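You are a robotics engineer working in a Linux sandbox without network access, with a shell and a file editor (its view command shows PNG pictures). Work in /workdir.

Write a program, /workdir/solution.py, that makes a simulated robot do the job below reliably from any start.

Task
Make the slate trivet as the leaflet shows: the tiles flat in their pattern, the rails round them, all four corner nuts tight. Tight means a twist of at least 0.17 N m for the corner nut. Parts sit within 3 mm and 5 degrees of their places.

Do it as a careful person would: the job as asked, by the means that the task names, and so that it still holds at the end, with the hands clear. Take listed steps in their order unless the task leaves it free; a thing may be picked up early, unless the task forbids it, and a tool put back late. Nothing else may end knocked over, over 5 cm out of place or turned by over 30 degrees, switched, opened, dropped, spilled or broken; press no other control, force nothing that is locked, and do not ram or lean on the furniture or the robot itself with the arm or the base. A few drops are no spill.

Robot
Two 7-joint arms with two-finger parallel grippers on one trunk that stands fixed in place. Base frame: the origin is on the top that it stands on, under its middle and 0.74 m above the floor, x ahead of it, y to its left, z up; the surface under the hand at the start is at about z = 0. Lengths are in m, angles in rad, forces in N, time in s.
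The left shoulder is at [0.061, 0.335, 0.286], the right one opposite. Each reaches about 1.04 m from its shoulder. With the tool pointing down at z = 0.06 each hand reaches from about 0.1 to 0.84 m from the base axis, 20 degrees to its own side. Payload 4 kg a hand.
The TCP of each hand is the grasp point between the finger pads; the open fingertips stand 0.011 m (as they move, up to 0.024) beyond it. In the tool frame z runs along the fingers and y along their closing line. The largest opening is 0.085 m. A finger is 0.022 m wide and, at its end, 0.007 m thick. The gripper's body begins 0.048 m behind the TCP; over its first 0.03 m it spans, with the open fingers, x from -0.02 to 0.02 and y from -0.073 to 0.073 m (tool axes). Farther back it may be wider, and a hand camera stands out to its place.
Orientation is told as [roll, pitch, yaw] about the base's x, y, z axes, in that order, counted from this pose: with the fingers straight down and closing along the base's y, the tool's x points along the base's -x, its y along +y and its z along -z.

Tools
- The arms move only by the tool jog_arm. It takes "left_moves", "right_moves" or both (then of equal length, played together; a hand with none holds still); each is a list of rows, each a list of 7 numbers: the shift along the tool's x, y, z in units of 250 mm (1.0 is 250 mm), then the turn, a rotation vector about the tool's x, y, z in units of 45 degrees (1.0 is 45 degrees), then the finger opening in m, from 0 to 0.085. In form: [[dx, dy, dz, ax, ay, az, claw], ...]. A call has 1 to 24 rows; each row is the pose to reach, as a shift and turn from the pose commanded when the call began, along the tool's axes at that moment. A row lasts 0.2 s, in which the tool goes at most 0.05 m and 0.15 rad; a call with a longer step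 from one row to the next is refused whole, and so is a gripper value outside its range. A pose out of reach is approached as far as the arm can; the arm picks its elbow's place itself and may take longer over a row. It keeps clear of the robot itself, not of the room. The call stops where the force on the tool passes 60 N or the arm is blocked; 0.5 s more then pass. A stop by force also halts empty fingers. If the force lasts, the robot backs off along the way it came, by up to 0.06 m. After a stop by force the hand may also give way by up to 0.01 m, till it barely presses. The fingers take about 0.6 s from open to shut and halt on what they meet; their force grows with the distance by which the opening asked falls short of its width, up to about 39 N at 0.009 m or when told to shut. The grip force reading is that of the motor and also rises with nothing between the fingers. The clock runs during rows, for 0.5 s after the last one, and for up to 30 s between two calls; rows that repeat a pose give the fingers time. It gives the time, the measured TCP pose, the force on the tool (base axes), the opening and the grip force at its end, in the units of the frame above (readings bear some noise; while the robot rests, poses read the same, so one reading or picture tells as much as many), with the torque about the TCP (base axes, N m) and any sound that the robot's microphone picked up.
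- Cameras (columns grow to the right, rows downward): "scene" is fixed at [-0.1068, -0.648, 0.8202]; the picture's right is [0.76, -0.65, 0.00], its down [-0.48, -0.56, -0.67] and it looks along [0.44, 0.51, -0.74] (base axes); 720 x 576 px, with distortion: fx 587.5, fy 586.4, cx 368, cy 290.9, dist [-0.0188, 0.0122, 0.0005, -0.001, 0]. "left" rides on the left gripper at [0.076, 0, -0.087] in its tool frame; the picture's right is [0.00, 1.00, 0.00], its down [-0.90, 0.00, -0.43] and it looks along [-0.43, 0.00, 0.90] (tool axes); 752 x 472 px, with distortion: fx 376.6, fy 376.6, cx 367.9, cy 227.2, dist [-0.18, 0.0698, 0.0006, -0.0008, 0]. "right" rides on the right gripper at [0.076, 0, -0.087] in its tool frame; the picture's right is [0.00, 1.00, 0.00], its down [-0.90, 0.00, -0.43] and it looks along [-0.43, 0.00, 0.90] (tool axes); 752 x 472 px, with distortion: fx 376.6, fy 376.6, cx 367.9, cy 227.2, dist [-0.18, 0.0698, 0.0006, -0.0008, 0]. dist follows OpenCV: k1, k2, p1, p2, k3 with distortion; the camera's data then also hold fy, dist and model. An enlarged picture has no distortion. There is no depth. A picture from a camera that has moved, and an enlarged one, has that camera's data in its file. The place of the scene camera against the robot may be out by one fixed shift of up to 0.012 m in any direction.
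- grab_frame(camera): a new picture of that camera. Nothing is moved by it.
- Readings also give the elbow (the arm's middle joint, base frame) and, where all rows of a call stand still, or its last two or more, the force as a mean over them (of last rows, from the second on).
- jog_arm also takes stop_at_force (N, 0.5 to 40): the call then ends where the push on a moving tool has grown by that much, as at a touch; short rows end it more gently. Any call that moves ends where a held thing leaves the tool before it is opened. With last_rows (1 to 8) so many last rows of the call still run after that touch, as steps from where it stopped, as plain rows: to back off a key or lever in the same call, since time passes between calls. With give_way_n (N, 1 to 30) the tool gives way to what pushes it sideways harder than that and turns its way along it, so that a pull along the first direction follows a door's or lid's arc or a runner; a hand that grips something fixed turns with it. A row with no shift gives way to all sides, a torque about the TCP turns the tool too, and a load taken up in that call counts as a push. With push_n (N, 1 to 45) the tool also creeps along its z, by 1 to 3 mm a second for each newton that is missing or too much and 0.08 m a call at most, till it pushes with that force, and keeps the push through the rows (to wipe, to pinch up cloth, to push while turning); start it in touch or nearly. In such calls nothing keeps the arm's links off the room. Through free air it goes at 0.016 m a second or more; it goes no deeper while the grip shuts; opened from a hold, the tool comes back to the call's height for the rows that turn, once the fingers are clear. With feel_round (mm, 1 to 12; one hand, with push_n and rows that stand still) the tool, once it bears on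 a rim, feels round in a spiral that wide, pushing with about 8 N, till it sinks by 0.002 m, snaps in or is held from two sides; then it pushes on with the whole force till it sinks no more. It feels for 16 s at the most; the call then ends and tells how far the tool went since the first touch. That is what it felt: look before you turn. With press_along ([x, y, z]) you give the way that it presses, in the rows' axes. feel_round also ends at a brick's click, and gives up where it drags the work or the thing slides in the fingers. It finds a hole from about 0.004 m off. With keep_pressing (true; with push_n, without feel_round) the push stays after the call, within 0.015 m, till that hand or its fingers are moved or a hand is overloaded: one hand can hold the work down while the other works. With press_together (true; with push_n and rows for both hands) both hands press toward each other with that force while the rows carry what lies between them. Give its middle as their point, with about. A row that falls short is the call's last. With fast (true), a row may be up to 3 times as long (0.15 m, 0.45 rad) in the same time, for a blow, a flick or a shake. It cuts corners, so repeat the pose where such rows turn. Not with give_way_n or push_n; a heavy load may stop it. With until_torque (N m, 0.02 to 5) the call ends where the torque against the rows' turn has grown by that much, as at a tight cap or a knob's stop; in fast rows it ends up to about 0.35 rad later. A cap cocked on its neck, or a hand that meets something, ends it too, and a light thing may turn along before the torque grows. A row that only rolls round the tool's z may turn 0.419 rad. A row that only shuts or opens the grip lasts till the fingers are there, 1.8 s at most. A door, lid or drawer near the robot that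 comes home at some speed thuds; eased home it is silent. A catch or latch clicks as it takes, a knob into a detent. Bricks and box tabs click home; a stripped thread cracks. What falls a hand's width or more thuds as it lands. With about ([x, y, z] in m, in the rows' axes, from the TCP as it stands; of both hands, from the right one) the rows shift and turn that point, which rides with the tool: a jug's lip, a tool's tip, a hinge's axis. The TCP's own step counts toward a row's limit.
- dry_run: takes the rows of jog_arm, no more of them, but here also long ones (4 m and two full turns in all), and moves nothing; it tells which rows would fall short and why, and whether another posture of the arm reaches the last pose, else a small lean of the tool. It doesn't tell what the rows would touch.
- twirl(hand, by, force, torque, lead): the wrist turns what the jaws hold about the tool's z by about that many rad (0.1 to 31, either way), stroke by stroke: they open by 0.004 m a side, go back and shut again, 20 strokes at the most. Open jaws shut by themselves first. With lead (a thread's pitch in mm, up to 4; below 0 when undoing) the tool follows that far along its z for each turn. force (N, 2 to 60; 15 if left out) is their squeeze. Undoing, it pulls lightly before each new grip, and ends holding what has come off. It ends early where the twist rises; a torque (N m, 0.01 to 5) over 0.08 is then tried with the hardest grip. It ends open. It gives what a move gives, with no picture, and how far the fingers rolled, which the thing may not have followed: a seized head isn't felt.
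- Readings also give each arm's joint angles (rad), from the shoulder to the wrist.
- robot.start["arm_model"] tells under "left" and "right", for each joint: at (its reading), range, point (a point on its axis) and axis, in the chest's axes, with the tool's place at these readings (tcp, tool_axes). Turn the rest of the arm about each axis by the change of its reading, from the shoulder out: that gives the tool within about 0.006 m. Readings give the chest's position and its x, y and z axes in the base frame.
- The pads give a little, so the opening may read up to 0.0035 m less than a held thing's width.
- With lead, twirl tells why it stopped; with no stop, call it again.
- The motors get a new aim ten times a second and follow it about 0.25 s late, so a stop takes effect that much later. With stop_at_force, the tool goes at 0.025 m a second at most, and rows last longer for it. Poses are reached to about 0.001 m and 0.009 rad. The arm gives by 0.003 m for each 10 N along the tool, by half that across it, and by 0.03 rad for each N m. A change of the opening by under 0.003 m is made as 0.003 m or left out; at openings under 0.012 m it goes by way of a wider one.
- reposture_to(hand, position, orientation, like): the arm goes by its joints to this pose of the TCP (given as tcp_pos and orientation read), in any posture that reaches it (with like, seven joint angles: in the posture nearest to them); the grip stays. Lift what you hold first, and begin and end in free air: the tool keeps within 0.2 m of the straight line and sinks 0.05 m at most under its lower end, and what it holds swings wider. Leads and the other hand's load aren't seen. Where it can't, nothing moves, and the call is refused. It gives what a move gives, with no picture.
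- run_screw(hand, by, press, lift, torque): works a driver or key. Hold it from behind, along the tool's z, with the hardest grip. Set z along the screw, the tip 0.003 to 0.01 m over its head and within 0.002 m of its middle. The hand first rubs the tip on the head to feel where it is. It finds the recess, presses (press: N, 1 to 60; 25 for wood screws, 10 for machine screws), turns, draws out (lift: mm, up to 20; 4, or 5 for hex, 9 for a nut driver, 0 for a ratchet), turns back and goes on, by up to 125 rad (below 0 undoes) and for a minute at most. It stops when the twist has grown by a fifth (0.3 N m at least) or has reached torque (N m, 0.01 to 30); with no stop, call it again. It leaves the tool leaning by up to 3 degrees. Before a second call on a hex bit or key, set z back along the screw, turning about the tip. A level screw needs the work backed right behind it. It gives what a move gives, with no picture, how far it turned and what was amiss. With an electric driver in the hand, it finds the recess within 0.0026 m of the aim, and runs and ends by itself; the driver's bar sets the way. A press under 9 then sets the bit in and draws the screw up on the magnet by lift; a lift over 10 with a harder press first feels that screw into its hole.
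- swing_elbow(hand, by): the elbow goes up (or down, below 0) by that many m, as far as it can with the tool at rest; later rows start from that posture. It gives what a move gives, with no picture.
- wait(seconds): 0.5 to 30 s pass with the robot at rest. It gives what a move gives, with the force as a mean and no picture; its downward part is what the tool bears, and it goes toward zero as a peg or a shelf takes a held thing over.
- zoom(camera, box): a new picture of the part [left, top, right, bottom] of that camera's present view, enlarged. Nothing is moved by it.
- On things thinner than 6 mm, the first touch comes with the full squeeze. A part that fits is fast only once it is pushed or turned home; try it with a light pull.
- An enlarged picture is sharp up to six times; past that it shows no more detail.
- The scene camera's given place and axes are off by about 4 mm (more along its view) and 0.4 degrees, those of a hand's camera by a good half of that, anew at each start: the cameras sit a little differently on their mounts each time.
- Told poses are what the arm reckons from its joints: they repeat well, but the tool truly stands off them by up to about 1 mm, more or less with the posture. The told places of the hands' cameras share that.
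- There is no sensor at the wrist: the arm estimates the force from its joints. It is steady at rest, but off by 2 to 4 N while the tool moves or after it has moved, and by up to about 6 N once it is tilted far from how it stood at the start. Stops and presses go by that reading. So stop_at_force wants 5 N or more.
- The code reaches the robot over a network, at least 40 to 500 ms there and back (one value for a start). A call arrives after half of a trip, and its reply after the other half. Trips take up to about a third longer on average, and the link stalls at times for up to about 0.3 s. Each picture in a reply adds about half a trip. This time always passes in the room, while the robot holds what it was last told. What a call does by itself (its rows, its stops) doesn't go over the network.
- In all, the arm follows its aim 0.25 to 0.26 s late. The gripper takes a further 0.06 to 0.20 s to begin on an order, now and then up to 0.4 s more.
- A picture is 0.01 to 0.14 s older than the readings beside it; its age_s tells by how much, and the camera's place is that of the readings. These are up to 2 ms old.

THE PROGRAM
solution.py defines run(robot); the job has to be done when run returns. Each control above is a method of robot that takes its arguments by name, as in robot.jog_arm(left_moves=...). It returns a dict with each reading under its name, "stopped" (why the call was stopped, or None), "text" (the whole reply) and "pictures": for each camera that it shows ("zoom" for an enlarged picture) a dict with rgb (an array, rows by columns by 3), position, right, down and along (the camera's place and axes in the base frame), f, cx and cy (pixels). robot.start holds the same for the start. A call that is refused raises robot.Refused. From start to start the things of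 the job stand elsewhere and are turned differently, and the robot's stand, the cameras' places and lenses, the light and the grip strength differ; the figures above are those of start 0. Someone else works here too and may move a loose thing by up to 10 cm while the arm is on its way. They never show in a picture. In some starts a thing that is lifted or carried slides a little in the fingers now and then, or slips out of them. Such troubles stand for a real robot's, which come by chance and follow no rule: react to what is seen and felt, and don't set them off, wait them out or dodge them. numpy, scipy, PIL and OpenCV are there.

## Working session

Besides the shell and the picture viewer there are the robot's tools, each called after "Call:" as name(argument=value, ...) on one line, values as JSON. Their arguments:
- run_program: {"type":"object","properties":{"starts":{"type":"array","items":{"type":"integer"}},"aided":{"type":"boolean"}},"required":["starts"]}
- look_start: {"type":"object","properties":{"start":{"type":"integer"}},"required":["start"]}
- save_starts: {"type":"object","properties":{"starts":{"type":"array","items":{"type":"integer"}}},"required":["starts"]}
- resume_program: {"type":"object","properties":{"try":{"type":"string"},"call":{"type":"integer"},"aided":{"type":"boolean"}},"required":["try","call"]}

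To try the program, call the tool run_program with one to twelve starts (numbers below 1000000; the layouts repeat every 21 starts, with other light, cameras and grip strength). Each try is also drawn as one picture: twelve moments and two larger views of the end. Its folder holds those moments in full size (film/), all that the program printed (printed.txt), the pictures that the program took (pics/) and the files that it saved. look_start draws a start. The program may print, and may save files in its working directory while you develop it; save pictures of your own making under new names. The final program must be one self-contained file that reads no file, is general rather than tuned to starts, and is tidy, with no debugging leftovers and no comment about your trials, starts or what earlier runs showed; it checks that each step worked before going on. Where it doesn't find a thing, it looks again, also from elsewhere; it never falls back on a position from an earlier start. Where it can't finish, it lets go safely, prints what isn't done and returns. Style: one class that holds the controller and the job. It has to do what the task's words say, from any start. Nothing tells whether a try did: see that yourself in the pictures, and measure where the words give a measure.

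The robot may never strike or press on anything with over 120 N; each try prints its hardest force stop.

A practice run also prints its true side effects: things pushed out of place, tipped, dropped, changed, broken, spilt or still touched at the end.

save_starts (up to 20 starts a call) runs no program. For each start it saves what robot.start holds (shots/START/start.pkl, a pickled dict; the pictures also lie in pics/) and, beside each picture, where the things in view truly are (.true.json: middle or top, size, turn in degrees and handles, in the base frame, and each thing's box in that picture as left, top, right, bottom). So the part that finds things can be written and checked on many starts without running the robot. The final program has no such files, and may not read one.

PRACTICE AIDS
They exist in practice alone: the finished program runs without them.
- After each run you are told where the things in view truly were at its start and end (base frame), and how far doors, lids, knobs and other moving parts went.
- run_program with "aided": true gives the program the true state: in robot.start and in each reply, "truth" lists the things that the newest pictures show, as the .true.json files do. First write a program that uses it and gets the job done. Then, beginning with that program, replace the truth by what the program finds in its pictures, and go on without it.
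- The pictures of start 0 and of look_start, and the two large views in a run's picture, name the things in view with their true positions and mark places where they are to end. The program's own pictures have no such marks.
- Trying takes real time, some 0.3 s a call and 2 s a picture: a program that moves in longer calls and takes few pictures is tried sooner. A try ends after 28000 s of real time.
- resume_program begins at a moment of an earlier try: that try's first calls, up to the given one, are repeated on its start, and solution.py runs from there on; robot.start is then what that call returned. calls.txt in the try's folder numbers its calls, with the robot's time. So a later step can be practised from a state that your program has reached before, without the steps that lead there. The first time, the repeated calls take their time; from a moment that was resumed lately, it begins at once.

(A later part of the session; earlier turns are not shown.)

```bash
cd /workdir; sed -n 1,420p src/e_job.py
```

```text
# ---------------------------------------------------------------- the controller and the job

LOOK_HEIGHT, SURVEY_HEIGHT, PRESS_DEPTH = 0.07, 0.28, 0.0016
SNUG_TORQUE, FIRM_TORQUE = 0.19, 0.27
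TABLE = prism(rectangle(-3, 3, -3, 3), -1, 0)


class TrivetMaker:
    """Finds the kit on the table and puts it together in the leaflet's order.

    Whatever goes wrong on the way raises RuntimeError; the job then takes stock and goes on from what it sees.
    """

    def __init__(self, robot):
        self.robot, self.readings = robot, dict(robot.start)
        self.arms = [make_arm(hand, robot.start) for hand in HANDS]
        self.stand = stand_balls([arm.shoulder for arm in self.arms])
        self.steps = leaflet_steps()
        self.seats = [seat for step in self.steps for seat in step]
        self.board = self.leaflet = self.wall = self.active = self.lost = None
        self.board_in_doubt = self.inspected = False
        self.loose, self.table_points = [], [arm.shoulder[:2] for arm in self.arms]
        self.dice = np.random.default_rng(0)
        for arm in self.arms:
            arm.aim = self.tool(arm)

    def say(self, text):
        print(f"{self.readings['clock']:7.1f} s  {text}")

    # ------------------------------------------------------------ controls

    def call(self, control, **arguments):
        reply = getattr(self.robot, control)(**arguments)
        self.readings.update(reply)
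        return reply

    def read(self, arm, name):
        return np.array(self.readings[f"{arm.hand}_{name}"], float)

    def tool(self, arm):
        turn = Rotation.from_euler("xyz", self.read(arm, "orientation")).as_matrix()
        return stacked(turn, self.read(arm, "tcp_pos")) @ TOOL_DOWN

    def station(self, arm):
        station, wrist = stations_of(arm, self.tool(arm)), arm.sign * self.read(arm, "joint angles")[6]
        station[ROLL] = wrist + wrap(station[ROLL] - wrist)
        return station

    def other(self, arm):
        return self.arms[arm is self.arms[0]]

    def reckon(self, arm):
        """Keep track of the pose last commanded, from which rows count; the tool stands within a small step of it."""
        error = unscrew(inverse(arm.aim) @ self.tool(arm))
        arm.aim = arm.aim @ screw(error * np.where(np.abs(error) > np.repeat([0.001, 0.009], 3), 1, 0.25))

    def jog(self, arm, rows, **options):
        """Play rows of shifts, turns and openings; tells whether the hand stopped at a touch."""
        moves = np.round(np.array(rows) / [*ROW_UNITS, 1], 6).tolist()
        stopped = self.call("jog_arm", **{f"{arm.hand}_moves": moves}, **options)["stopped"]
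        arm.aim = arm.aim @ screw(rows[-1][:6])
        self.reckon(arm)
        self.feel_load(arm)
        if stopped and not options:
            arm.mishaps.append(self.station(arm))
            raise RuntimeError(f"the {arm.hand} hand was stopped: {stopped}")
        return bool(stopped)

    def feel_load(self, arm):
        if arm.load and self.read(arm, "opening") < KINDS[arm.load.name].width - 0.006:
            self.lost = Item(name=arm.load.name, frame=self.tool(arm) @ inverse(arm.load.grip))
            arm.load = None
            raise RuntimeError(f"the {self.lost.name} slipped out of the {arm.hand} hand")

    def play(self, arm, path, **options):
        """Go through tool poses; tells whether the hand stopped at a touch."""
        for first in range(0, len(path), MOST_ROWS):
            back, poses = inverse(arm.aim), path[first:first + MOST_ROWS]
            if self.jog(arm, [[*unscrew(back @ frame), arm.claw] for frame in poses], **options):
                return True
            if np.abs(shortfall(self.tool(arm), poses[-1]) / np.repeat([0.012, 0.04], 3)).max() > 1:
                arm.mishaps.append(stations_of(arm, poses[-1]))
                raise RuntimeError(f"the {arm.hand} hand fell short of its aim")
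        return False

    def line(self, start, goal, step=ROW_SHIFT):
        change = unscrew(inverse(start) @ goal)
        count = 1 + int(max(np.linalg.norm(change[:3]) / step, np.linalg.norm(change[3:]) / ROW_TURN))
        return [start @ screw(change * k / count) for k in range(1, count + 1)]

    def move(self, arm, goal):
        self.play(arm, self.line(arm.aim, goal))

    def lift(self, arm, by):
        self.move(arm, raised(arm.aim, by))

    def lower(self, arm, height, force=8):
        """Go straight down slowly till the TCP is at this height; tells whether something was touched on the way."""
        return self.play(arm, self.line(arm.aim, raised(arm.aim, height - arm.aim[2, 3]), 0.005), stop_at_force=force)

    def settle(self, arm, goal, within, turned):
        """Go to a pose near by. The arm moves in small steps, so it comes at the pose anew till the readings agree."""
        self.move(arm, goal)
        for _ in range(5):
            missing = shortfall(self.tool(arm), goal)
            if np.hypot(*missing[:2]) < within and abs(missing[5]) < turned:
                break
            side = self.dice.uniform(0, TURN)
            self.play(arm, [pose(0.003 * np.cos(side), 0.003 * np.sin(side), 0.002) @ goal @ pose(yaw=0.03), goal])

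    def set_claw(self, arm, opening):
        arm.claw = min(WIDE_OPEN, float(opening))
        self.jog(arm, [[0, 0, 0, 0, 0, 0, arm.claw]])

    # ------------------------------------------------------------ getting about

    def cover(self, arm):
        """Balls that cover the hand and what it holds, in tool axes."""
        hand = hand_balls(min(WIDE_OPEN, max(arm.claw, self.read(arm, "opening"))))
        return np.vstack([hand, load_balls(arm.load.name, arm.load.grip)]) if arm.load else hand

    def balls(self, arm):
        return arm_balls(arm, self.read(arm, "joint angles"), self.cover(arm))

    def clearance(self, balls, others=None):
        """How far each set of balls stays from the leaflet, the wall, the stand and other balls."""
        room = [outside(placed(solid, frame), balls[..., :3]) - balls[..., 3]
                for solid, frame in ((LEAFLET, self.leaflet), (WALL, self.wall))]
        room += [ball_gaps(balls, self.stand) - 0.008]
        room += [] if others is None else [ball_gaps(balls, others) - 0.02]
        return np.min(room, 0).min(-1)

    def effort(self, arm, tools, opening):
        """How awkward each of a stack of tool poses is for an arm; infinite where it can't take the pose."""
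        flat = tools.reshape(-1, 4, 4)
        stations, costs = stations_of(arm, flat), np.full(len(flat), np.inf)
        near = (np.abs(stations[:, REACH] - 0.45) < 0.28) & (np.abs(stations[:, ROLL]) < 3.0)
        if near.any():
            stations = stations[near]
            angles = postures(arm, stations)
            balls = arm_balls(arm, angles, hand_balls(min(opening, WIDE_OPEN)))
            room, bulk = self.clearance(balls), balls[:, balls[0, :, 3] > 0.015]
            studs = np.c_[carry(self.board, [stud.corners[8:].mean(0) for stud in STUDS]), np.zeros(4)]
            good = reaches(arm, angles, flat[near], 0.025) & (room > 0.005)
            good &= (lowest(bulk) > 0.018) & (ball_gaps(bulk, studs).min(-1) > 0.003)
            rise = (TRAVEL_HEIGHT - lowest(balls)).clip(0)[:, None, None] * (0, 0, 1, 0)
            good &= ball_gaps(np.hstack([balls + rise / 2, balls + rise]), self.stand).min(-1) > 0.007
            excess = np.c_[0.04 - room, np.hypot(*stations[:, OUTWARD:].T), np.abs(stations[:, ROLL]) - 2.2,
                           np.abs(angles[:, 0]) - 1.8, 0.8 - angles[:, 3], angles[:, 3] - 2.3, 0.2 - angles[:, 5]]
            cost = excess.clip(0) @ (200, 10, 4, 12, 6, 12, 4)
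            for mishap in arm.mishaps:
                cost += 8 * (way_length(mishap, stations) < 0.4)
            costs[near] = np.where(good, cost, np.inf)
        return costs.reshape(tools.shape[:-2])

    def approach_cost(self, arm, tools):
        return way_length(self.station(arm), stations_of(arm, tools)) + 5 * (arm is not self.active)

    def route(self, arm, end, others=None):
        """Tool poses that lead to a station clear of everything, and the balls that they sweep; None if there are none."""
        local, start, angles = self.cover(arm), self.station(arm), self.read(arm, "joint angles")
        lifted = np.array([start, end])
        for station, tool in zip(lifted, tools_at(arm, lifted)):
            station[HEIGHT] += max(0, TRAVEL_HEIGHT - (carry(tool, local[:, :3])[:, 2] - local[:, 3]).min())
        for attempt in range(120):
            mix = np.sort(self.dice.uniform(-0.3, 1.3, (2, 6)), 0).clip(0, 1) if attempt > 3 else np.outer((0.2, 0.8), np.ones(6))
            vias = lifted[0] + mix * (lifted[1] - lifted[0])
            vias[:, HEIGHT] += (0, 0.04, 0.1, 0.2)[attempt % 4]
            vias += self.dice.normal(size=(2, 6)) * (0.3, 0.1, 0, 0.6, 0.15, 0.15) * min(1, max(0, attempt - 3) / 30)
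            corners = [start, lifted[0], *(vias if attempt else []), lifted[1], end]
            legs = [leg(arm, a, b) for a, b in zip(corners, corners[1:])]
            path = tools_at(arm, np.vstack([start, *legs]))
            joints = follow(arm, angles, path)
            balls = arm_balls(arm, joints, local)
            room, up, down = self.clearance(balls, others), len(legs[0]), len(path) - len(legs[-1])
            if (reaches(arm, joints, path, -0.01)[1:].all() and lowest(balls[up:down]).min() > TRAVEL_HEIGHT - 0.006
                    and room[down - 1:].min() > -0.004 and room[up:down].min() > min(0.025, room[up], room[down - 1]) - 0.003):
                return Item(path=path[1:], balls=balls)
        return None

    def travel(self, arm, goal, opening=None):
        """Take a hand to a tool pose anywhere, with the other arm out of its way."""
        self.active, arm.claw = arm, arm.claw if opening is None else min(WIDE_OPEN, opening)
        if not arm.load:
            self.straighten(arm)
        route = self.route(arm, stations_of(arm, goal))
        if route is None or not self.make_way(self.other(arm), route.balls.reshape(-1, 4)):
            arm.mishaps.append(stations_of(arm, goal))
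            raise RuntimeError(f"the {arm.hand} hand has no clear way")
        self.play(arm, route.path)

    def make_way(self, arm, swept):
        """Park an idle arm clear of the balls that the other will sweep; tells whether it is clear."""
        if ball_gaps(self.balls(arm), swept).min() > 0.05:
            return True
        self.straighten(arm)
        here, gap = self.station(arm), ball_gaps(self.balls(arm), swept).min()
        parks = self.dice.uniform((-1.6, 0.27, 0.15, -2.2, 0, 0), (1.6, 0.5, 0.42, 2.2, 0, 0), (300, 6))
        parks[::2, ROLL] = np.clip(here[ROLL], -2, 2)
        balls = arm_balls(arm, postures(arm, parks), self.cover(arm))
        room, over_board = (np.array([ball_gaps(park, others).min() for park in balls])
                            for others in (swept, np.c_[self.board[None, :3, 3], 0.2]))
        cost = self.effort(arm, tools_at(arm, parks), WIDE_OPEN) + way_length(here, parks)
        cost += 60 * (0.2 - room).clip(0) + 20 * (0.2 - over_board).clip(0) + np.where(room > max(0.025, gap), 0, np.inf)
        for index in np.argsort(cost)[:min(5, np.isfinite(cost).sum())]:
            route = self.route(arm, parks[index], self.balls(self.other(arm)))
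            if route:
                self.play(arm, route.path)
                return True
        return gap > 0.025

    def straighten(self, arm, allowed=0.55):
        """Bring an arm back to its elbow-up posture if it has strayed from that."""
        if np.abs(postures(arm, self.station(arm)[None])[0] - self.read(arm, "joint angles")).max() < allowed:
            return
        if self.station(arm)[HEIGHT] < 0.13:
            self.lift(arm, 0.14 - self.station(arm)[HEIGHT])
        here, angles = self.station(arm), self.read(arm, "joint angles")
        ends = here + self.dice.normal(size=(150, 6)) * (0.3, 0.08, 0.05, 0.3, 0, 0)
        ends = ends.clip((-1.5, 0.3, 0.16, -2.6, 0, 0), (1.5, 0.62, 0.38, 2.6, 0, 0))
        goals = postures(arm, ends)
        balls = arm_balls(arm, np.linspace(angles, goals, 20), self.cover(arm))
        room = self.clearance(balls, self.balls(self.other(arm)))
        good = (room.min(0) > np.minimum(0.02, room[0] - 0.003)) & (lowest(balls).min(0) > TRAVEL_HEIGHT)
        cost = np.abs(goals - angles).max(1) + 30 * (0.06 - room.min(0)).clip(0) + np.where(good, 0, np.inf)
        cost += self.effort(arm, tools_at(arm, ends), WIDE_OPEN) / 5
        if np.isfinite(cost.min()):
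            tool = tools_at(arm, ends[cost.argmin()])
            self.call("reposture_to", hand=arm.hand, position=tool[:3, 3].tolist(), like=goals[cost.argmin()].tolist(),
                      orientation=Rotation.from_matrix((tool @ TOOL_DOWN)[:3, :3]).as_euler("xyz").tolist())
            self.reckon(arm)

    # ------------------------------------------------------------ looking

    def view_of(self, picture, arm=None):
        """A picture of an arm's camera, or of the scene camera, with what the robot itself hides marked."""
        view = make_view(picture)
        view.told, view.trust = view.frame, 1.0 if arm else 0.15
        block_balls(view, np.vstack([self.balls(other) for other in self.arms if other is not arm]))
        if arm:
            view.frame = view.told @ arm.mount
            block_fingers(view, self.tool(arm), min(WIDE_OPEN, self.read(arm, "opening")))
        view.tint = table_tint(view)
        if arm:
            arm.tint = view.tint if arm.tint is None else arm.tint
            view.tint[1:] = arm.tint[1:]
        return view

    def look(self, arm):
        return self.view_of(self.call("grab_frame", camera=arm.hand)["pictures"][arm.hand], arm)

    def laid_parts(self):
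        return [seat for seat in self.seats if seat.laid is not None]

    def assembly(self):
        """The board with all that has been laid on it, as one model."""
        model = joined([(BOARD, np.eye(4))] + [(KINDS[seat.name].shape, seat.laid) for seat in self.laid_parts()])
        model.solids += STUDS
        return model

    def clutter(self, but=None):
        """The solids of everything on the table but one part."""
        return ([body(part.name, part.frame) for part in self.loose if part is not but]
                + [body(seat.name, self.board @ seat.laid) for seat in self.laid_parts() if seat is not but]
                + [placed(solid, self.board) for solid in [BOARD.body, *STUDS]])

    def on_board(self, part):
        return outside(prism(BOARD.outline, -1, 1), carry(inverse(self.board), part.frame[:3, 3])) < 0

    def wanted(self, name):
        """How many parts of a kind must be lying about."""
        return (sum(seat.name == name and seat.laid is None for seat in self.seats)
                - sum(arm.load.name == name for arm in self.arms if arm.load))

    def known(self, name):
        return [part for part in self.loose if part.name == name]

    def forget(self, *parts):
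        self.loose = [other for other in self.loose if not any(other is part for part in parts)]

    def locate_board(self, view, blockers=(), guesses=None):
        """Measure the board anew; what lies on it goes along."""
        model, snug, results = self.assembly(), (0.0015, 0.0015, 0.001, 0.003, 0.003, 0.008), []
        blockers = [*blockers, placed(LEAFLET, self.leaflet)]
        for guess in guesses or [levelled(self.board, BOARD_HEIGHT)]:
            results.append(fit(view, model, guess, snug, blockers))
            if results[-1].share < 0.6:
                rough = fit(view, model, guess, (0.008, 0.008, 0, 0, 0, 0.05), blockers)
                results.append(fit(view, model, rough.frame, snug, blockers))
        best = max(results, key=lambda result: result.share * (result.seen > 30))
        self.board_in_doubt = best.share < 0.55 or best.seen <= 30
        if self.board_in_doubt:
            raise RuntimeError("the board isn't where it was")
        for part in filter(self.on_board, self.loose):
            part.frame = best.frame @ inverse(self.board) @ part.frame
        self.board = best.frame

    def spot(self, view, part, guesses=()):
        """Measure a part where it is thought to lie; tells whether it is there."""
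        sort, blockers, results = KINDS[part.name], self.clutter(part), []
        lever = np.abs(sort.shape.outline).max() if sort.period else np.inf
        for reach, guess in itertools.product((0.0015, 0.005), [part.frame, *guesses]):
            along = reach * (2 if part.name.endswith("rail") else 1)
            result = fit(view, sort.shape, guess, (along, reach, 0.0003, 0, 0, 0.6 * reach / lever), blockers)
            results.append((result.share * (result.whole > 0.3) * (hue_fit(view, part.name, result.frame) > 0.4), result.frame))
            if results[-1][0] > 0.85:
                break
        share, frame = max(results, key=lambda result: result[0])
        if share > 0.62:
            part.frame, part.distance = frame, np.linalg.norm(frame[:3, 3] - view.frame[:3, 3])
        return share > 0.62

    def notice(self, view, middle, radius):
        """Note the parts that a picture shows lying on the table round a point."""
        view = Item(**{**vars(view), "blocked": view.blocked.copy()})
        block_balls(view, self.stand)
        block_out(view, placed(LEAFLET, self.leaflet).corners, 2)
        block_out(view, carry(self.board, prism(BOARD.outline, -0.012, 0).corners))
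        found = find_parts(view, [name for name in KINDS if self.wanted(name)], middle, radius)
        found = [part for part in found if outside(placed(WALL, self.wall), part.frame[:3, 3]) > 0 and not self.on_board(part)]
        for part in found:
            part.distance = np.linalg.norm(part.frame[:3, 3] - view.frame[:3, 3])
            self.table_points.append(part.frame[:2, 3])
            same = next((old for old in self.known(part.name) if apart(old, part) < 0.015), None)
            if same is None:
                self.forget(*[old for old in self.loose if overlap(old, part)])
                unseen = [old for old in self.known(part.name) if all(apart(old, new) > 0.015 for new in found)]
                if unseen and len(self.known(part.name)) >= self.wanted(part.name):
                    self.forget(min(unseen, key=lambda old: apart(old, part)))
                self.loose.append(part)
            elif part.distance < same.distance or apart(same, part) > 0.003:
                same.frame, same.distance = nearest_turn(part.name, part.frame, same.frame), part.distance

    def lookouts(self, cells, height):
        """Poses from which a hand can survey the table, each with the cells that it would see."""
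        stations = np.array([(bearing, reach, height, roll, 0, 0) for bearing in np.arange(-1.6, 1.7, 0.32)
                             for reach in (0.3, 0.43, 0.56, 0.68) for roll in (-2.3, -1.2, 0, 1.2, 2.3)])
        out = []
        for arm in self.arms:
            tools, view = tools_at(arm, stations), arm.blank
            for tool, cost in zip(tools, self.effort(arm, tools, WIDE_OPEN)):
                if np.isfinite(cost) and np.linalg.norm(tool[:2, 3] - self.board[:2, 3]) < 0.6:
                    seen = self.shows(Item(**{**vars(view), "frame": tool @ view.frame}), cells)
                    out.append(Item(arm=arm, tool=tool, cost=cost, seen=seen))
        return out

    def shows(self, view, cells):
        eye = view.frame[:3, 3]
        return (in_sight(view, project(view, cells), 25) & (unit(eye - cells)[:, 2] > 0.6)
                & ~hides(placed(LEAFLET, self.leaflet), cells, eye))

    def survey(self, names, around, spread, most_views, height=SURVEY_HEIGHT):
        """Look over the table, most of all round a point, till all parts of these kinds are known."""
        cells = level_grid(0.75, 0.03) + self.board[:3, 3] * (1, 1, 0)
        cells = cells[(outside(placed(WALL, self.wall), cells) > 0.01) & (cells[:, 0] > -0.06)]
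        weights = np.exp(-(np.linalg.norm(cells[:, :2] - around, axis=1) / spread) ** 4) + 0.003
        lookouts = self.lookouts(cells, height)
        for _ in range(min(most_views, len(lookouts))):
            if all(len(self.known(name)) >= self.wanted(name) for name in names):
                return
            gains = [weights @ out.seen / (10 + out.cost + self.approach_cost(out.arm, out.tool)) for out in lookouts]
            best = lookouts.pop(int(np.argmax(gains * self.dice.uniform(0.9, 1, len(gains)))))
            self.travel(best.arm, best.tool, WIDE_OPEN)
            view = self.look(best.arm)
            self.notice(view, view.frame[:2, 3] + 0.12 * view.frame[:2, 2], 1.7 * height)
            block_balls(view, self.stand)
            weights[self.shows(view, cells)] *= 0.25

    # ------------------------------------------------------------ getting to know the place

    def find_room(self):
        """Find the board, the leaflet and the wall."""
        pictures = self.robot.start["pictures"]
        views = [self.view_of(pictures[arm.hand], arm) for arm in self.arms]
        for arm, view in zip(self.arms, views):
            arm.blank = Item(frame=inverse(self.tool(arm)) @ view.frame, blocked=0 * view.blocked, focal=view.focal,
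                             centre=view.centre, dist=view.dist)
            block_fingers(arm.blank, np.eye(4), WIDE_OPEN)
        views.append(self.view_of(pictures["scene"]))
        for attempt in range(4):
            for view in views:
                block_balls(view, self.stand)
            self.board = find_board(views)
            self.leaflet = None if self.board is None else find_leaflet(views, self.board)
            if self.leaflet is not None:
                break
            if attempt == 3:
                raise RuntimeError("the board and its leaflet can't be found")
            for arm in self.arms:
                self.move(arm, raised(self.tool(arm), 0.02) @ pose(yaw=0.7 * np.sign(self.station(arm)[ROLL])))
                views.append(self.look(arm))
        for view in views:
            block_out(view, placed(LEAFLET, self.leaflet).corners, 4)
        self.wall = find_wall(views, self.leaflet)
        if self.wall is None:
            self.wall = self.leaflet @ pose(y=STAND_DEPTH)
        self.table_points += list(carry(self.board, BOARD.body.corners)[:, :2])

    def calibrate(self, arm):
        """Find how a hand's camera truly sits, from the lines on the board seen from several sides."""
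        tools = np.array([[pose(*self.board[:2, 3], z, yaw) @ pose(x=0.15 * z) @ TOOL_DOWN for z in (0.1, 0.17)]
                          for yaw in np.arange(0, TURN, TURN / 24)])
        costs, rolls = self.effort(arm, tools, WIDE_OPEN).max(1), stations_of(arm, tools[:, 0])[:, ROLL]
        order = [k for k in np.argsort(-rolls * np.sign(self.station(arm)[ROLL])) if costs[k] < costs.min() + 3]
        if not order:
            raise RuntimeError(f"the {arm.hand} hand can't get over the board")
        seen = []
        for count, k in enumerate(np.linspace(0, len(order) - 1, 4).round().astype(int)):
            self.travel(arm, tools[order[k], 1 - count % 2], WIDE_OPEN)
            view = self.look(arm)
            result = fit(view, BOARD, levelled(self.board, BOARD_HEIGHT), (0.005, 0.005, 0.003, 0.01, 0.01, 0.02))
            self.board_in_doubt = result.share < 0.5
            if self.board_in_doubt:
                raise RuntimeError("the board isn't where it was")
            result.good &= result.edges[:, 13] == LINE
            seen.append((view, result))
        spread, start = np.r_[np.repeat([0.003, 0.006], 3), 0.01, 0.01, 0.05], levelled(self.board, BOARD_HEIGHT)

        def misfit(change):
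            for view, _ in seen:
```

```bash
cd /workdir; sed -n 420,730p src/e_job.py
```

```text
            for view, _ in seen:
                view.frame = view.told @ screw(change[:6])
            board = start @ pose(change[6], change[7], 0, change[8])
            return np.concatenate([misses(view, result, board) for view, result in seen] + [change / spread])

        solution = least_squares(misfit, np.zeros(9), x_scale=spread, loss="soft_l1")
        if np.percentile(np.abs(misfit(solution.x)), 90) > 1.0:
            raise RuntimeError(f"the views of the {arm.hand} camera disagree")
        arm.mount, self.board = screw(solution.x[:6]), start @ pose(*solution.x[6:8], 0, solution.x[8])
        for view, _ in seen:
            self.notice(view, self.board[:2, 3], 0.3)
        return [view for view, _ in seen]

    def overlook(self, height):
        """Take a hand to where its camera sees all of the board."""
        arm = next((arm for arm in self.arms if arm.load), None)
        tools = np.array([pose(*self.board[:2, 3], height, heading(self.board) + yaw) @ pose(x=0.02) @ TOOL_DOWN
                          for yaw in np.add.outer((-np.pi / 2, np.pi / 2), np.linspace(-3, 3, 7) * height).ravel()])
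        arm, index = self.easiest([arm] if arm else self.arms, tools[None], WIDE_OPEN, 3)
        self.travel(arm, tools[index], None if arm.load else WIDE_OPEN)
        return arm

    def find_board_again(self):
        """Look for the board round where it was, from well above."""
        arm = self.overlook(0.24)
        view = self.look(arm)
        plan = chart(view, BOARD_HEIGHT, self.board[:2, 3], 0.32, 0.004)
        evidence = np.where(plan.seen, 1 - likeness("table", plan.tones), 0.5)
        guesses = [raised(guess, BOARD_HEIGHT) for guess in best_places(plan, evidence, BOARD, np.pi, 0.014, 0.25)[:3]]
        guesses = [nearest_turn("long rail", guess, self.board) for guess in guesses] + [levelled(self.board, BOARD_HEIGHT)]
        self.locate_board(view, self.load_solids(arm), guesses)

    # ------------------------------------------------------------ planning

    def easiest(self, arms, tools, opening, whim=0.0):
        """The arm, and the index along the stack's second axis, for which all tool poses along its first are easiest."""
        costs = np.array([self.effort(arm, tools, opening).max(0) + self.approach_cost(arm, tools[0]) for arm in arms])
        if not np.isfinite(costs.min()):
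            raise RuntimeError("no hand can get there")
        k, index = np.unravel_index((costs + whim * self.dice.random(costs.shape)).argmin(), costs.shape)
        return arms[k], index

    def handling(self, arm, name, frames, ways):
        """The effort of holding a part at each of these poses in each way and turn, and the tool's poses."""
        tools = np.array(frames)[:, None, None] @ ways
        return self.effort(arm, np.stack([tools, raised(tools, LOOK_HEIGHT)]), KINDS[name].width + 0.016).max(0), tools

    def finger_room(self, part, grip):
        """How far each finger can stand off a part on the way down to it; 0 if they don't fit."""
        others, tool, width = self.clutter(part) + [TABLE], part.frame @ grip, KINDS[part.name].width
        return next((room for room in (0.008, 0.005, 0.003) if gaps(
            finger_solids(tool, width + 2 * room) + finger_solids(tool, width), others)[0] > 0.0018), 0)

    def landing(self, seat, grip):
        """Where, in board axes, to set a part down for a seat; None if there is no room.

        A tile lands where the fingers have room, and from where it can be slid to its seat.
        """
        if not seat.name.endswith("tile"):
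            return seat.frame
        others = [placed(solid, inverse(self.board)) for solid in self.clutter()]
        tile = body(seat.name, raised(seat.frame, 0.002))
        solids, best = [tile] + finger_solids(seat.frame @ grip, KINDS[seat.name].width + 0.007), np.zeros(3)
        for reach, step in ((0.052, 0.002), (0.002, 0.0002)):
            shifts = best + level_grid(reach, step)
            shifts = shifts[outside(prism(BOARD.outline, -1, 1), seat.frame[:3, 3] + shifts) < -0.018]
            room = gaps(solids, others, shifts)
            shifts, room = shifts[room > -0.0008], room[room > -0.0008]
            free = free_ways(tile, others, shifts) if len(shifts) else []
            if not np.any(free):
                return None
            choice = np.argmax(np.minimum(room, 0.0025) - 0.015 * np.linalg.norm(shifts, axis=1) - ~free)
            best = shifts[choice]
        return pose(*best) @ seat.frame if room[choice] > 0.0003 else None

    def spots(self, name, seats):
        """Free places on the table, each with the effort of taking a part from there to a seat."""
        points = self.dice.uniform((0.1, -0.7, 0), (0.8, 0.7, 0), (500, 3))
        points = points[Delaunay(self.table_points).find_simplex(points[:, :2]) >= 0]
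        others = self.clutter() + [placed(LEAFLET, self.leaflet), placed(WALL, self.wall)]
        frames = []
        for yaw in self.dice.uniform(0, TURN, 8):
            free = points[gaps([body(name, pose(yaw=yaw))], others, points) > 0.03]
            frames += [pose(*point, yaw) for point in self.dice.permutation(free)[:10]]
        frames = [frame for frame in frames if self.clearance(load_balls(name, inverse(frame))) > 0.03]
        if not frames:
            raise RuntimeError("there is no free place on the table")
        ways, onward = ways_to_hold(name, KINDS[name].tilt), np.inf
        for arm in self.arms:
            taking = self.handling(arm, name, frames, ways)[0].min(2)
            giving = self.handling(arm, name, [self.board @ seat.frame for seat in seats], ways)[0].min((0, 2))
            onward = np.minimum(onward, (taking + giving).min(1))
        return frames, onward

    def plan_pick(self, parts, seats, by_way_of_table=False):
        """The arm, part and grip with which a part gets most easily to a seat, or to a free place; None if none does."""
        name, options = parts[0].name, []
        ways = ways_to_hold(name, 0.8 if by_way_of_table else KINDS[name].tilt)
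        targets, onward = self.spots(name, seats) if by_way_of_table else ([self.board @ seat.frame for seat in seats], [0])
        for arm in self.arms:
            taking, starts = self.handling(arm, name, [part.frame for part in parts], ways)
            if np.isfinite(taking).any():
                giving, ends = self.handling(arm, name, targets, ways)
                between = way_length(stations_of(arm, starts)[:, None, :, :, None], stations_of(arm, ends)[:, :, None])
                costs = ((taking + self.approach_cost(arm, starts))[:, None, :, :, None] + between
                         + (giving + np.reshape(onward, (-1, 1, 1)))[:, :, None])
                options += [(costs[index], arm, index) for index in zip(*np.nonzero(np.isfinite(costs)))]
        rooms, landings, plans = {}, {}, []
        for cost, arm, (part, target, way, first, second) in sorted(options, key=lambda option: option[0]):
            if plans and cost > min(plan.cost for plan in plans):
                break
            if (part, way, first) not in rooms:
                rooms[part, way, first] = self.finger_room(parts[part], ways[way, first])
            if rooms[part, way, first] and (target, way, second) not in landings:
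                landings[target, way, second] = by_way_of_table or self.landing(seats[target], ways[way, second]) is not None
            if rooms[part, way, first] and landings[target, way, second]:
                plans.append(Item(cost=cost + 800 * (0.008 - rooms[part, way, first]), arm=arm, part=parts[part],
                                  grip=ways[way, first], relay=by_way_of_table))
        return min(plans, key=lambda plan: plan.cost, default=None)

    def better_place(self, part, seats):
        """The shift that makes a part easier to take: away from what crowds it, and into easy reach."""
        shifts, others, name = level_grid(0.12, 0.008), self.clutter(part), part.name
        shifts = shifts[free_ways(body(name, raised(part.frame, 0.002)), others, shifts) & (np.abs(shifts).max(1) > 0.01)]
        places = part.frame[:3, 3] + shifts
        if self.on_board(part):
            usable = outside(prism(BOARD.outline, -1, 1), carry(inverse(self.board), places)) < -0.018
        else:
            usable = Delaunay([*self.table_points, *circle(*part.frame[:2, 3], 0.03, 6)]).find_simplex(places[:, :2]) >= 0
        if not usable.any():
            raise RuntimeError(f"the {name} is hemmed in")
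        chosen = self.dice.permutation(np.flatnonzero(usable))[:80]
        shifts, places, ways = shifts[chosen], places[chosen], ways_to_hold(name, 0.5)
        crowding = np.mean([(0.008 - gaps(finger_solids(part.frame @ grip, KINDS[name].width), others, shifts)).clip(0)
                            for grip in ways_to_hold(name, 0).reshape(-1, 4, 4)], 0)
        awkward = np.min([self.handling(arm, name, [pose(*shift) @ part.frame for shift in shifts], ways)[0]
                          for arm in self.arms], (0, 2, 3))
        spots, onward = self.spots(name, seats)
        remote = cdist(places, np.array(spots)[onward <= onward.min() + 5, :3, 3]).min(1)
        cost = 10 * crowding + np.where(awkward < 25, 0.004 * awkward, 0.1 + remote) + 0.1 * np.linalg.norm(shifts, axis=1)
        for shift in shifts[np.argsort(cost)[:20]]:
            with suppress(RuntimeError):
                self.plan_touch(part, shift)
                return shift
        raise RuntimeError(f"the {name} can be neither taken nor slid")

    def plan_touch(self, part, shift):
        """The arm, its pose for dragging a part by the top, and its pose for looking at the part, both in part axes."""
        sort, yaws = KINDS[part.name], heading(self.tool(self.active)) + np.arange(0, TURN, TURN / 24)
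        points = np.array([[pose(*carry(part.frame, (x, y, sort.shape.top)), yaw)] for x, y in sort.touches for yaw in yaws])
        for cramped in (False, True):
            tilts = (0, 0.12, -0.12, 0.3, -0.3, 0.5, -0.5, 0.7, -0.7, 0.85, 1.0, 1.15) if cramped else (0, 0.3, -0.4, 0.6)
            tips = np.array([pose(0.006 * np.sign(tilt) * cramped) @ tilted(tilt)
                             @ pose(FINGER_HALF * np.sign(tilt), 0, -tip_length(DRAG_OPENING)) for tilt in tilts])
            touches = (points @ tips).reshape(-1, 4, 4)
            lookouts = touches @ pose(z=-0.07) if cramped else (points @ pose(0.035, 0, 0.04) @ tips).reshape(-1, 4, 4)
            options = np.array([touches, lookouts, pose(*shift / 2) @ touches, pose(*shift) @ touches, pose(*shift) @ lookouts])
            with suppress(RuntimeError):
                arm, index = self.easiest(self.arms, options, DRAG_OPENING)
                return arm, *(inverse(part.frame) @ options[:2, index])
        raise RuntimeError(f"no hand can touch the {part.name}")

    # ------------------------------------------------------------ handling parts

    def find_near(self, arm, part, guesses=()):
        """Look at a loose part from close by, and at what lies round it; tells whether it is where it was."""
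        view, before = self.look(arm), part.frame
        if self.on_board(part):
            self.locate_board(view, [body(part.name, part.frame)])
        else:
            self.notice(view, before[:2, 3], 0.12)
        if not any(part is other for other in self.loose):
            return False
        if not self.spot(view, part, guesses):
            self.forget(part)
            self.lost = part
            raise RuntimeError(f"the {part.name} isn't where it was")
        return np.abs(shortfall(part.frame, before) / np.repeat([0.012, 0.15], 3)).max() < 1

    def pick(self, plan):
        arm, part, width = plan.arm, plan.part, KINDS[plan.part.name].width
        part.reaches += 1
        self.travel(arm, raised(part.frame @ plan.grip, LOOK_HEIGHT), width + 0.03)
        room = self.find_near(arm, part) and self.finger_room(part, plan.grip)
        if not room:
            return
        goal, arm.claw = part.frame @ plan.grip, min(WIDE_OPEN, width + 2 * room)
        self.settle(arm, raised(goal, 0.022), room / 5, 0.02)
        if self.lower(arm, goal[2, 3]) and self.tool(arm)[2, 3] > goal[2, 3] + 0.003:
            raise RuntimeError(f"the fingers met something on the way down to the {part.name}")
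        grip = inverse(part.frame) @ self.tool(arm)
        self.set_claw(arm, 0)
        if not -0.004 < self.read(arm, "opening") - width < 0.0025:
            self.set_claw(arm, width + 2 * room)
            raise RuntimeError(f"the fingers did not close on the {part.name} as they should")
        grip = plan.grip @ pose(*(inverse(plan.grip) @ grip)[:3, 3] * (1, 0, 1))
        arm.load = Item(name=part.name, grip=grip, relay=plan.relay, tries=0)
        self.forget(part)

    def load_solids(self, arm):
        return [body(arm.load.name, self.tool(arm) @ inverse(arm.load.grip))] if arm.load else []

    def check_load(self, arm, view):
        """Measure how a held part sits in the fingers: it may have slid."""
        load, tool = arm.load, self.tool(arm)
        model, spin = joined([(KINDS[load.name].shape, inverse(load.grip))]), float(KINDS[load.name].period > 0)
        snug = (0.0015, 0.0005, 0.001, 0.002, 0.006, 0.003 * spin)
        best = fit(view, model, tool, snug)
        for reach, slid in ((0.003, 0), (0.006, 0), (0.012, 0), (0.004, 0.012), (0.004, -0.012), (0.004, 0.024), (0.004, -0.024)):
            if best.share < 0.88:
                rough = fit(view, model, tool @ pose(x=slid), (reach, 0.0007, 0.7 * reach, 0.004, 15 * reach, 0.01 * spin))
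                result = fit(view, model, rough.frame, snug)
                best = result if result.share > best.share + 0.08 else best
        if best.share < 0.6:
            raise RuntimeError(f"it can't be seen how the {load.name} sits in the fingers")
        load.grip = load.grip @ inverse(best.frame) @ tool

    def release(self, arm, frame):
        """Let go of a part, lift the hand and look where the part has come to lie."""
        part = loose_part(arm.load.name, frame)
        arm.load, self.inspected = None, False
        self.loose.append(part)
        self.set_claw(arm, self.read(arm, "opening") + 0.007)
        self.lift(arm, LOOK_HEIGHT)
        self.find_near(arm, part)

    def deliver(self, arm, due):
        """Take a held part to a seat if it is due and that can be done, or else to a free place on the table."""
        load, sort = arm.load, KINDS[arm.load.name]
        seats = [seat for seat in self.seats if seat.name == load.name and seat.laid is None]
        load.tries += 1
        ways = np.array([[pose(yaw=turn) @ load.grip for turn in np.arange(0, TURN - 0.01, sort.period or TURN / 10)]])
        if due and not load.relay and load.tries <= 4:
            costs, tools = self.handling(arm, load.name, [self.board @ seat.frame for seat in seats], ways)
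            costs = (costs + self.approach_cost(arm, tools))[:, 0]
            for index in np.argsort(costs, axis=None)[:np.isfinite(costs).sum()]:
                seat, turn = np.unravel_index(index, costs.shape)
                target = self.landing(seats[seat], ways[0, turn])
                if target is not None:
                    load.grip = ways[0, turn]
                    return self.lay(arm, seats[seat], target)
        frames, onward = self.spots(load.name, seats)
        costs, tools = self.handling(arm, load.name, frames, ways)
        costs = (costs + self.approach_cost(arm, tools))[:, 0] + np.minimum(onward, 100)[:, None]
        if not np.isfinite(costs.min()):
            raise RuntimeError(f"there is no place to put the {load.name} down")
        spot, turn = np.unravel_index(costs.argmin(), costs.shape)
        load.grip = ways[0, turn]
        return self.put_down(arm, frames[spot])

    def put_down(self, arm, frame):
        goal = frame @ arm.load.grip
        self.travel(arm, raised(goal, LOOK_HEIGHT))
        self.notice(self.look(arm), frame[:2, 3], 0.15)
        if gaps([body(arm.load.name, frame)], self.clutter())[0] < 0.02:
            raise RuntimeError("the place on the table isn't free")
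        self.move(arm, raised(goal, 0.03))
        self.lower(arm, goal[2, 3] - 0.001, 7)
        self.release(arm, frame)

    def lay(self, arm, seat, target):
        """Set a held part down on the board."""
        load, sort, tile = arm.load, KINDS[seat.name], seat.name.endswith("tile")
        self.travel(arm, raised(self.board @ target, TRAVEL_HEIGHT + 0.002 - BOARD_HEIGHT - target[2, 3]) @ load.grip)
        view = self.look(arm)
        self.check_load(arm, view)
        self.locate_board(view, self.load_solids(arm))
        target = self.landing(seat, load.grip)
        if target is None:
            raise RuntimeError(f"there is no room to set the {seat.name} down")
        dither = self.dice.normal(size=3) * (0.0005, 0.0005, 0.003) * (load.tries > 1)
        goal = self.board @ target @ pose(dither[0], dither[1], 0, dither[2]) @ load.grip
        clear = (RAIL_HEIGHT if tile else STUD_HEIGHT) + 0.005 - target[2, 3]
        self.settle(arm, raised(goal, clear), 0.0005 if tile else 0.00035, 0.007 if tile else 0.004 if sort.period else 0.1)
        self.lower(arm, goal[2, 3] + sort.release - 0.002 * (seat.name == "nut"), 8 if sort.period else 6)
        if seat.name == "nut" and 0.003 < self.tool(arm)[2, 3] - goal[2, 3] - sort.release < 0.011:
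            self.jog(arm, [[0, 0, 0, 0, 0, 0, arm.claw]] * 2, push_n=8, feel_round=2)
        short = self.tool(arm)[2, 3] - goal[2, 3] - sort.release
        if short > 0.003:
            self.move(arm, raised(goal, clear))
            if seat.name == "short rail" and short < TILE_HEIGHT and load.tries > 1:
                for other in self.laid_parts():
                    if KINDS[other.name] is END_KIND and other.frame[0, 3] * seat.frame[0, 3] > 0:
                        self.reopen(other)
            raise RuntimeError(f"the {seat.name} stopped {1000 * short:.0f} mm above its place")
        self.release(arm, raised(self.board @ target, sort.release * (seat.name == "nut")))

    def reopen(self, seat):
        """Count a laid part as loose again."""
        self.loose.append(loose_part(seat.name, self.board @ seat.laid))
        seat.laid, seat.done = None, False

    def look_closely(self, part):
        arm, _, lookout = self.plan_touch(part, np.zeros(3))
        self.travel(arm, part.frame @ lookout, DRAG_OPENING)
        return self.find_near(arm, part)

    def shove(self, arm, path, goal):
        """Go along a level path against a light load, and make up for what the arm yields."""
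        self.inspected = False
        self.play(arm, path)
        for _ in range(2):
            missing = shortfall(self.tool(arm), goal)[:2]
            if np.hypot(*missing) > 0.0006:
                self.move(arm, pose(*missing) @ arm.aim)

    def drag(self, part, shift):
        """Slide a part by pressing the fingertips on its top."""
        arm, touch, lookout = self.plan_touch(part, shift)
        part.slides += 1
        touch = part.frame @ touch
```

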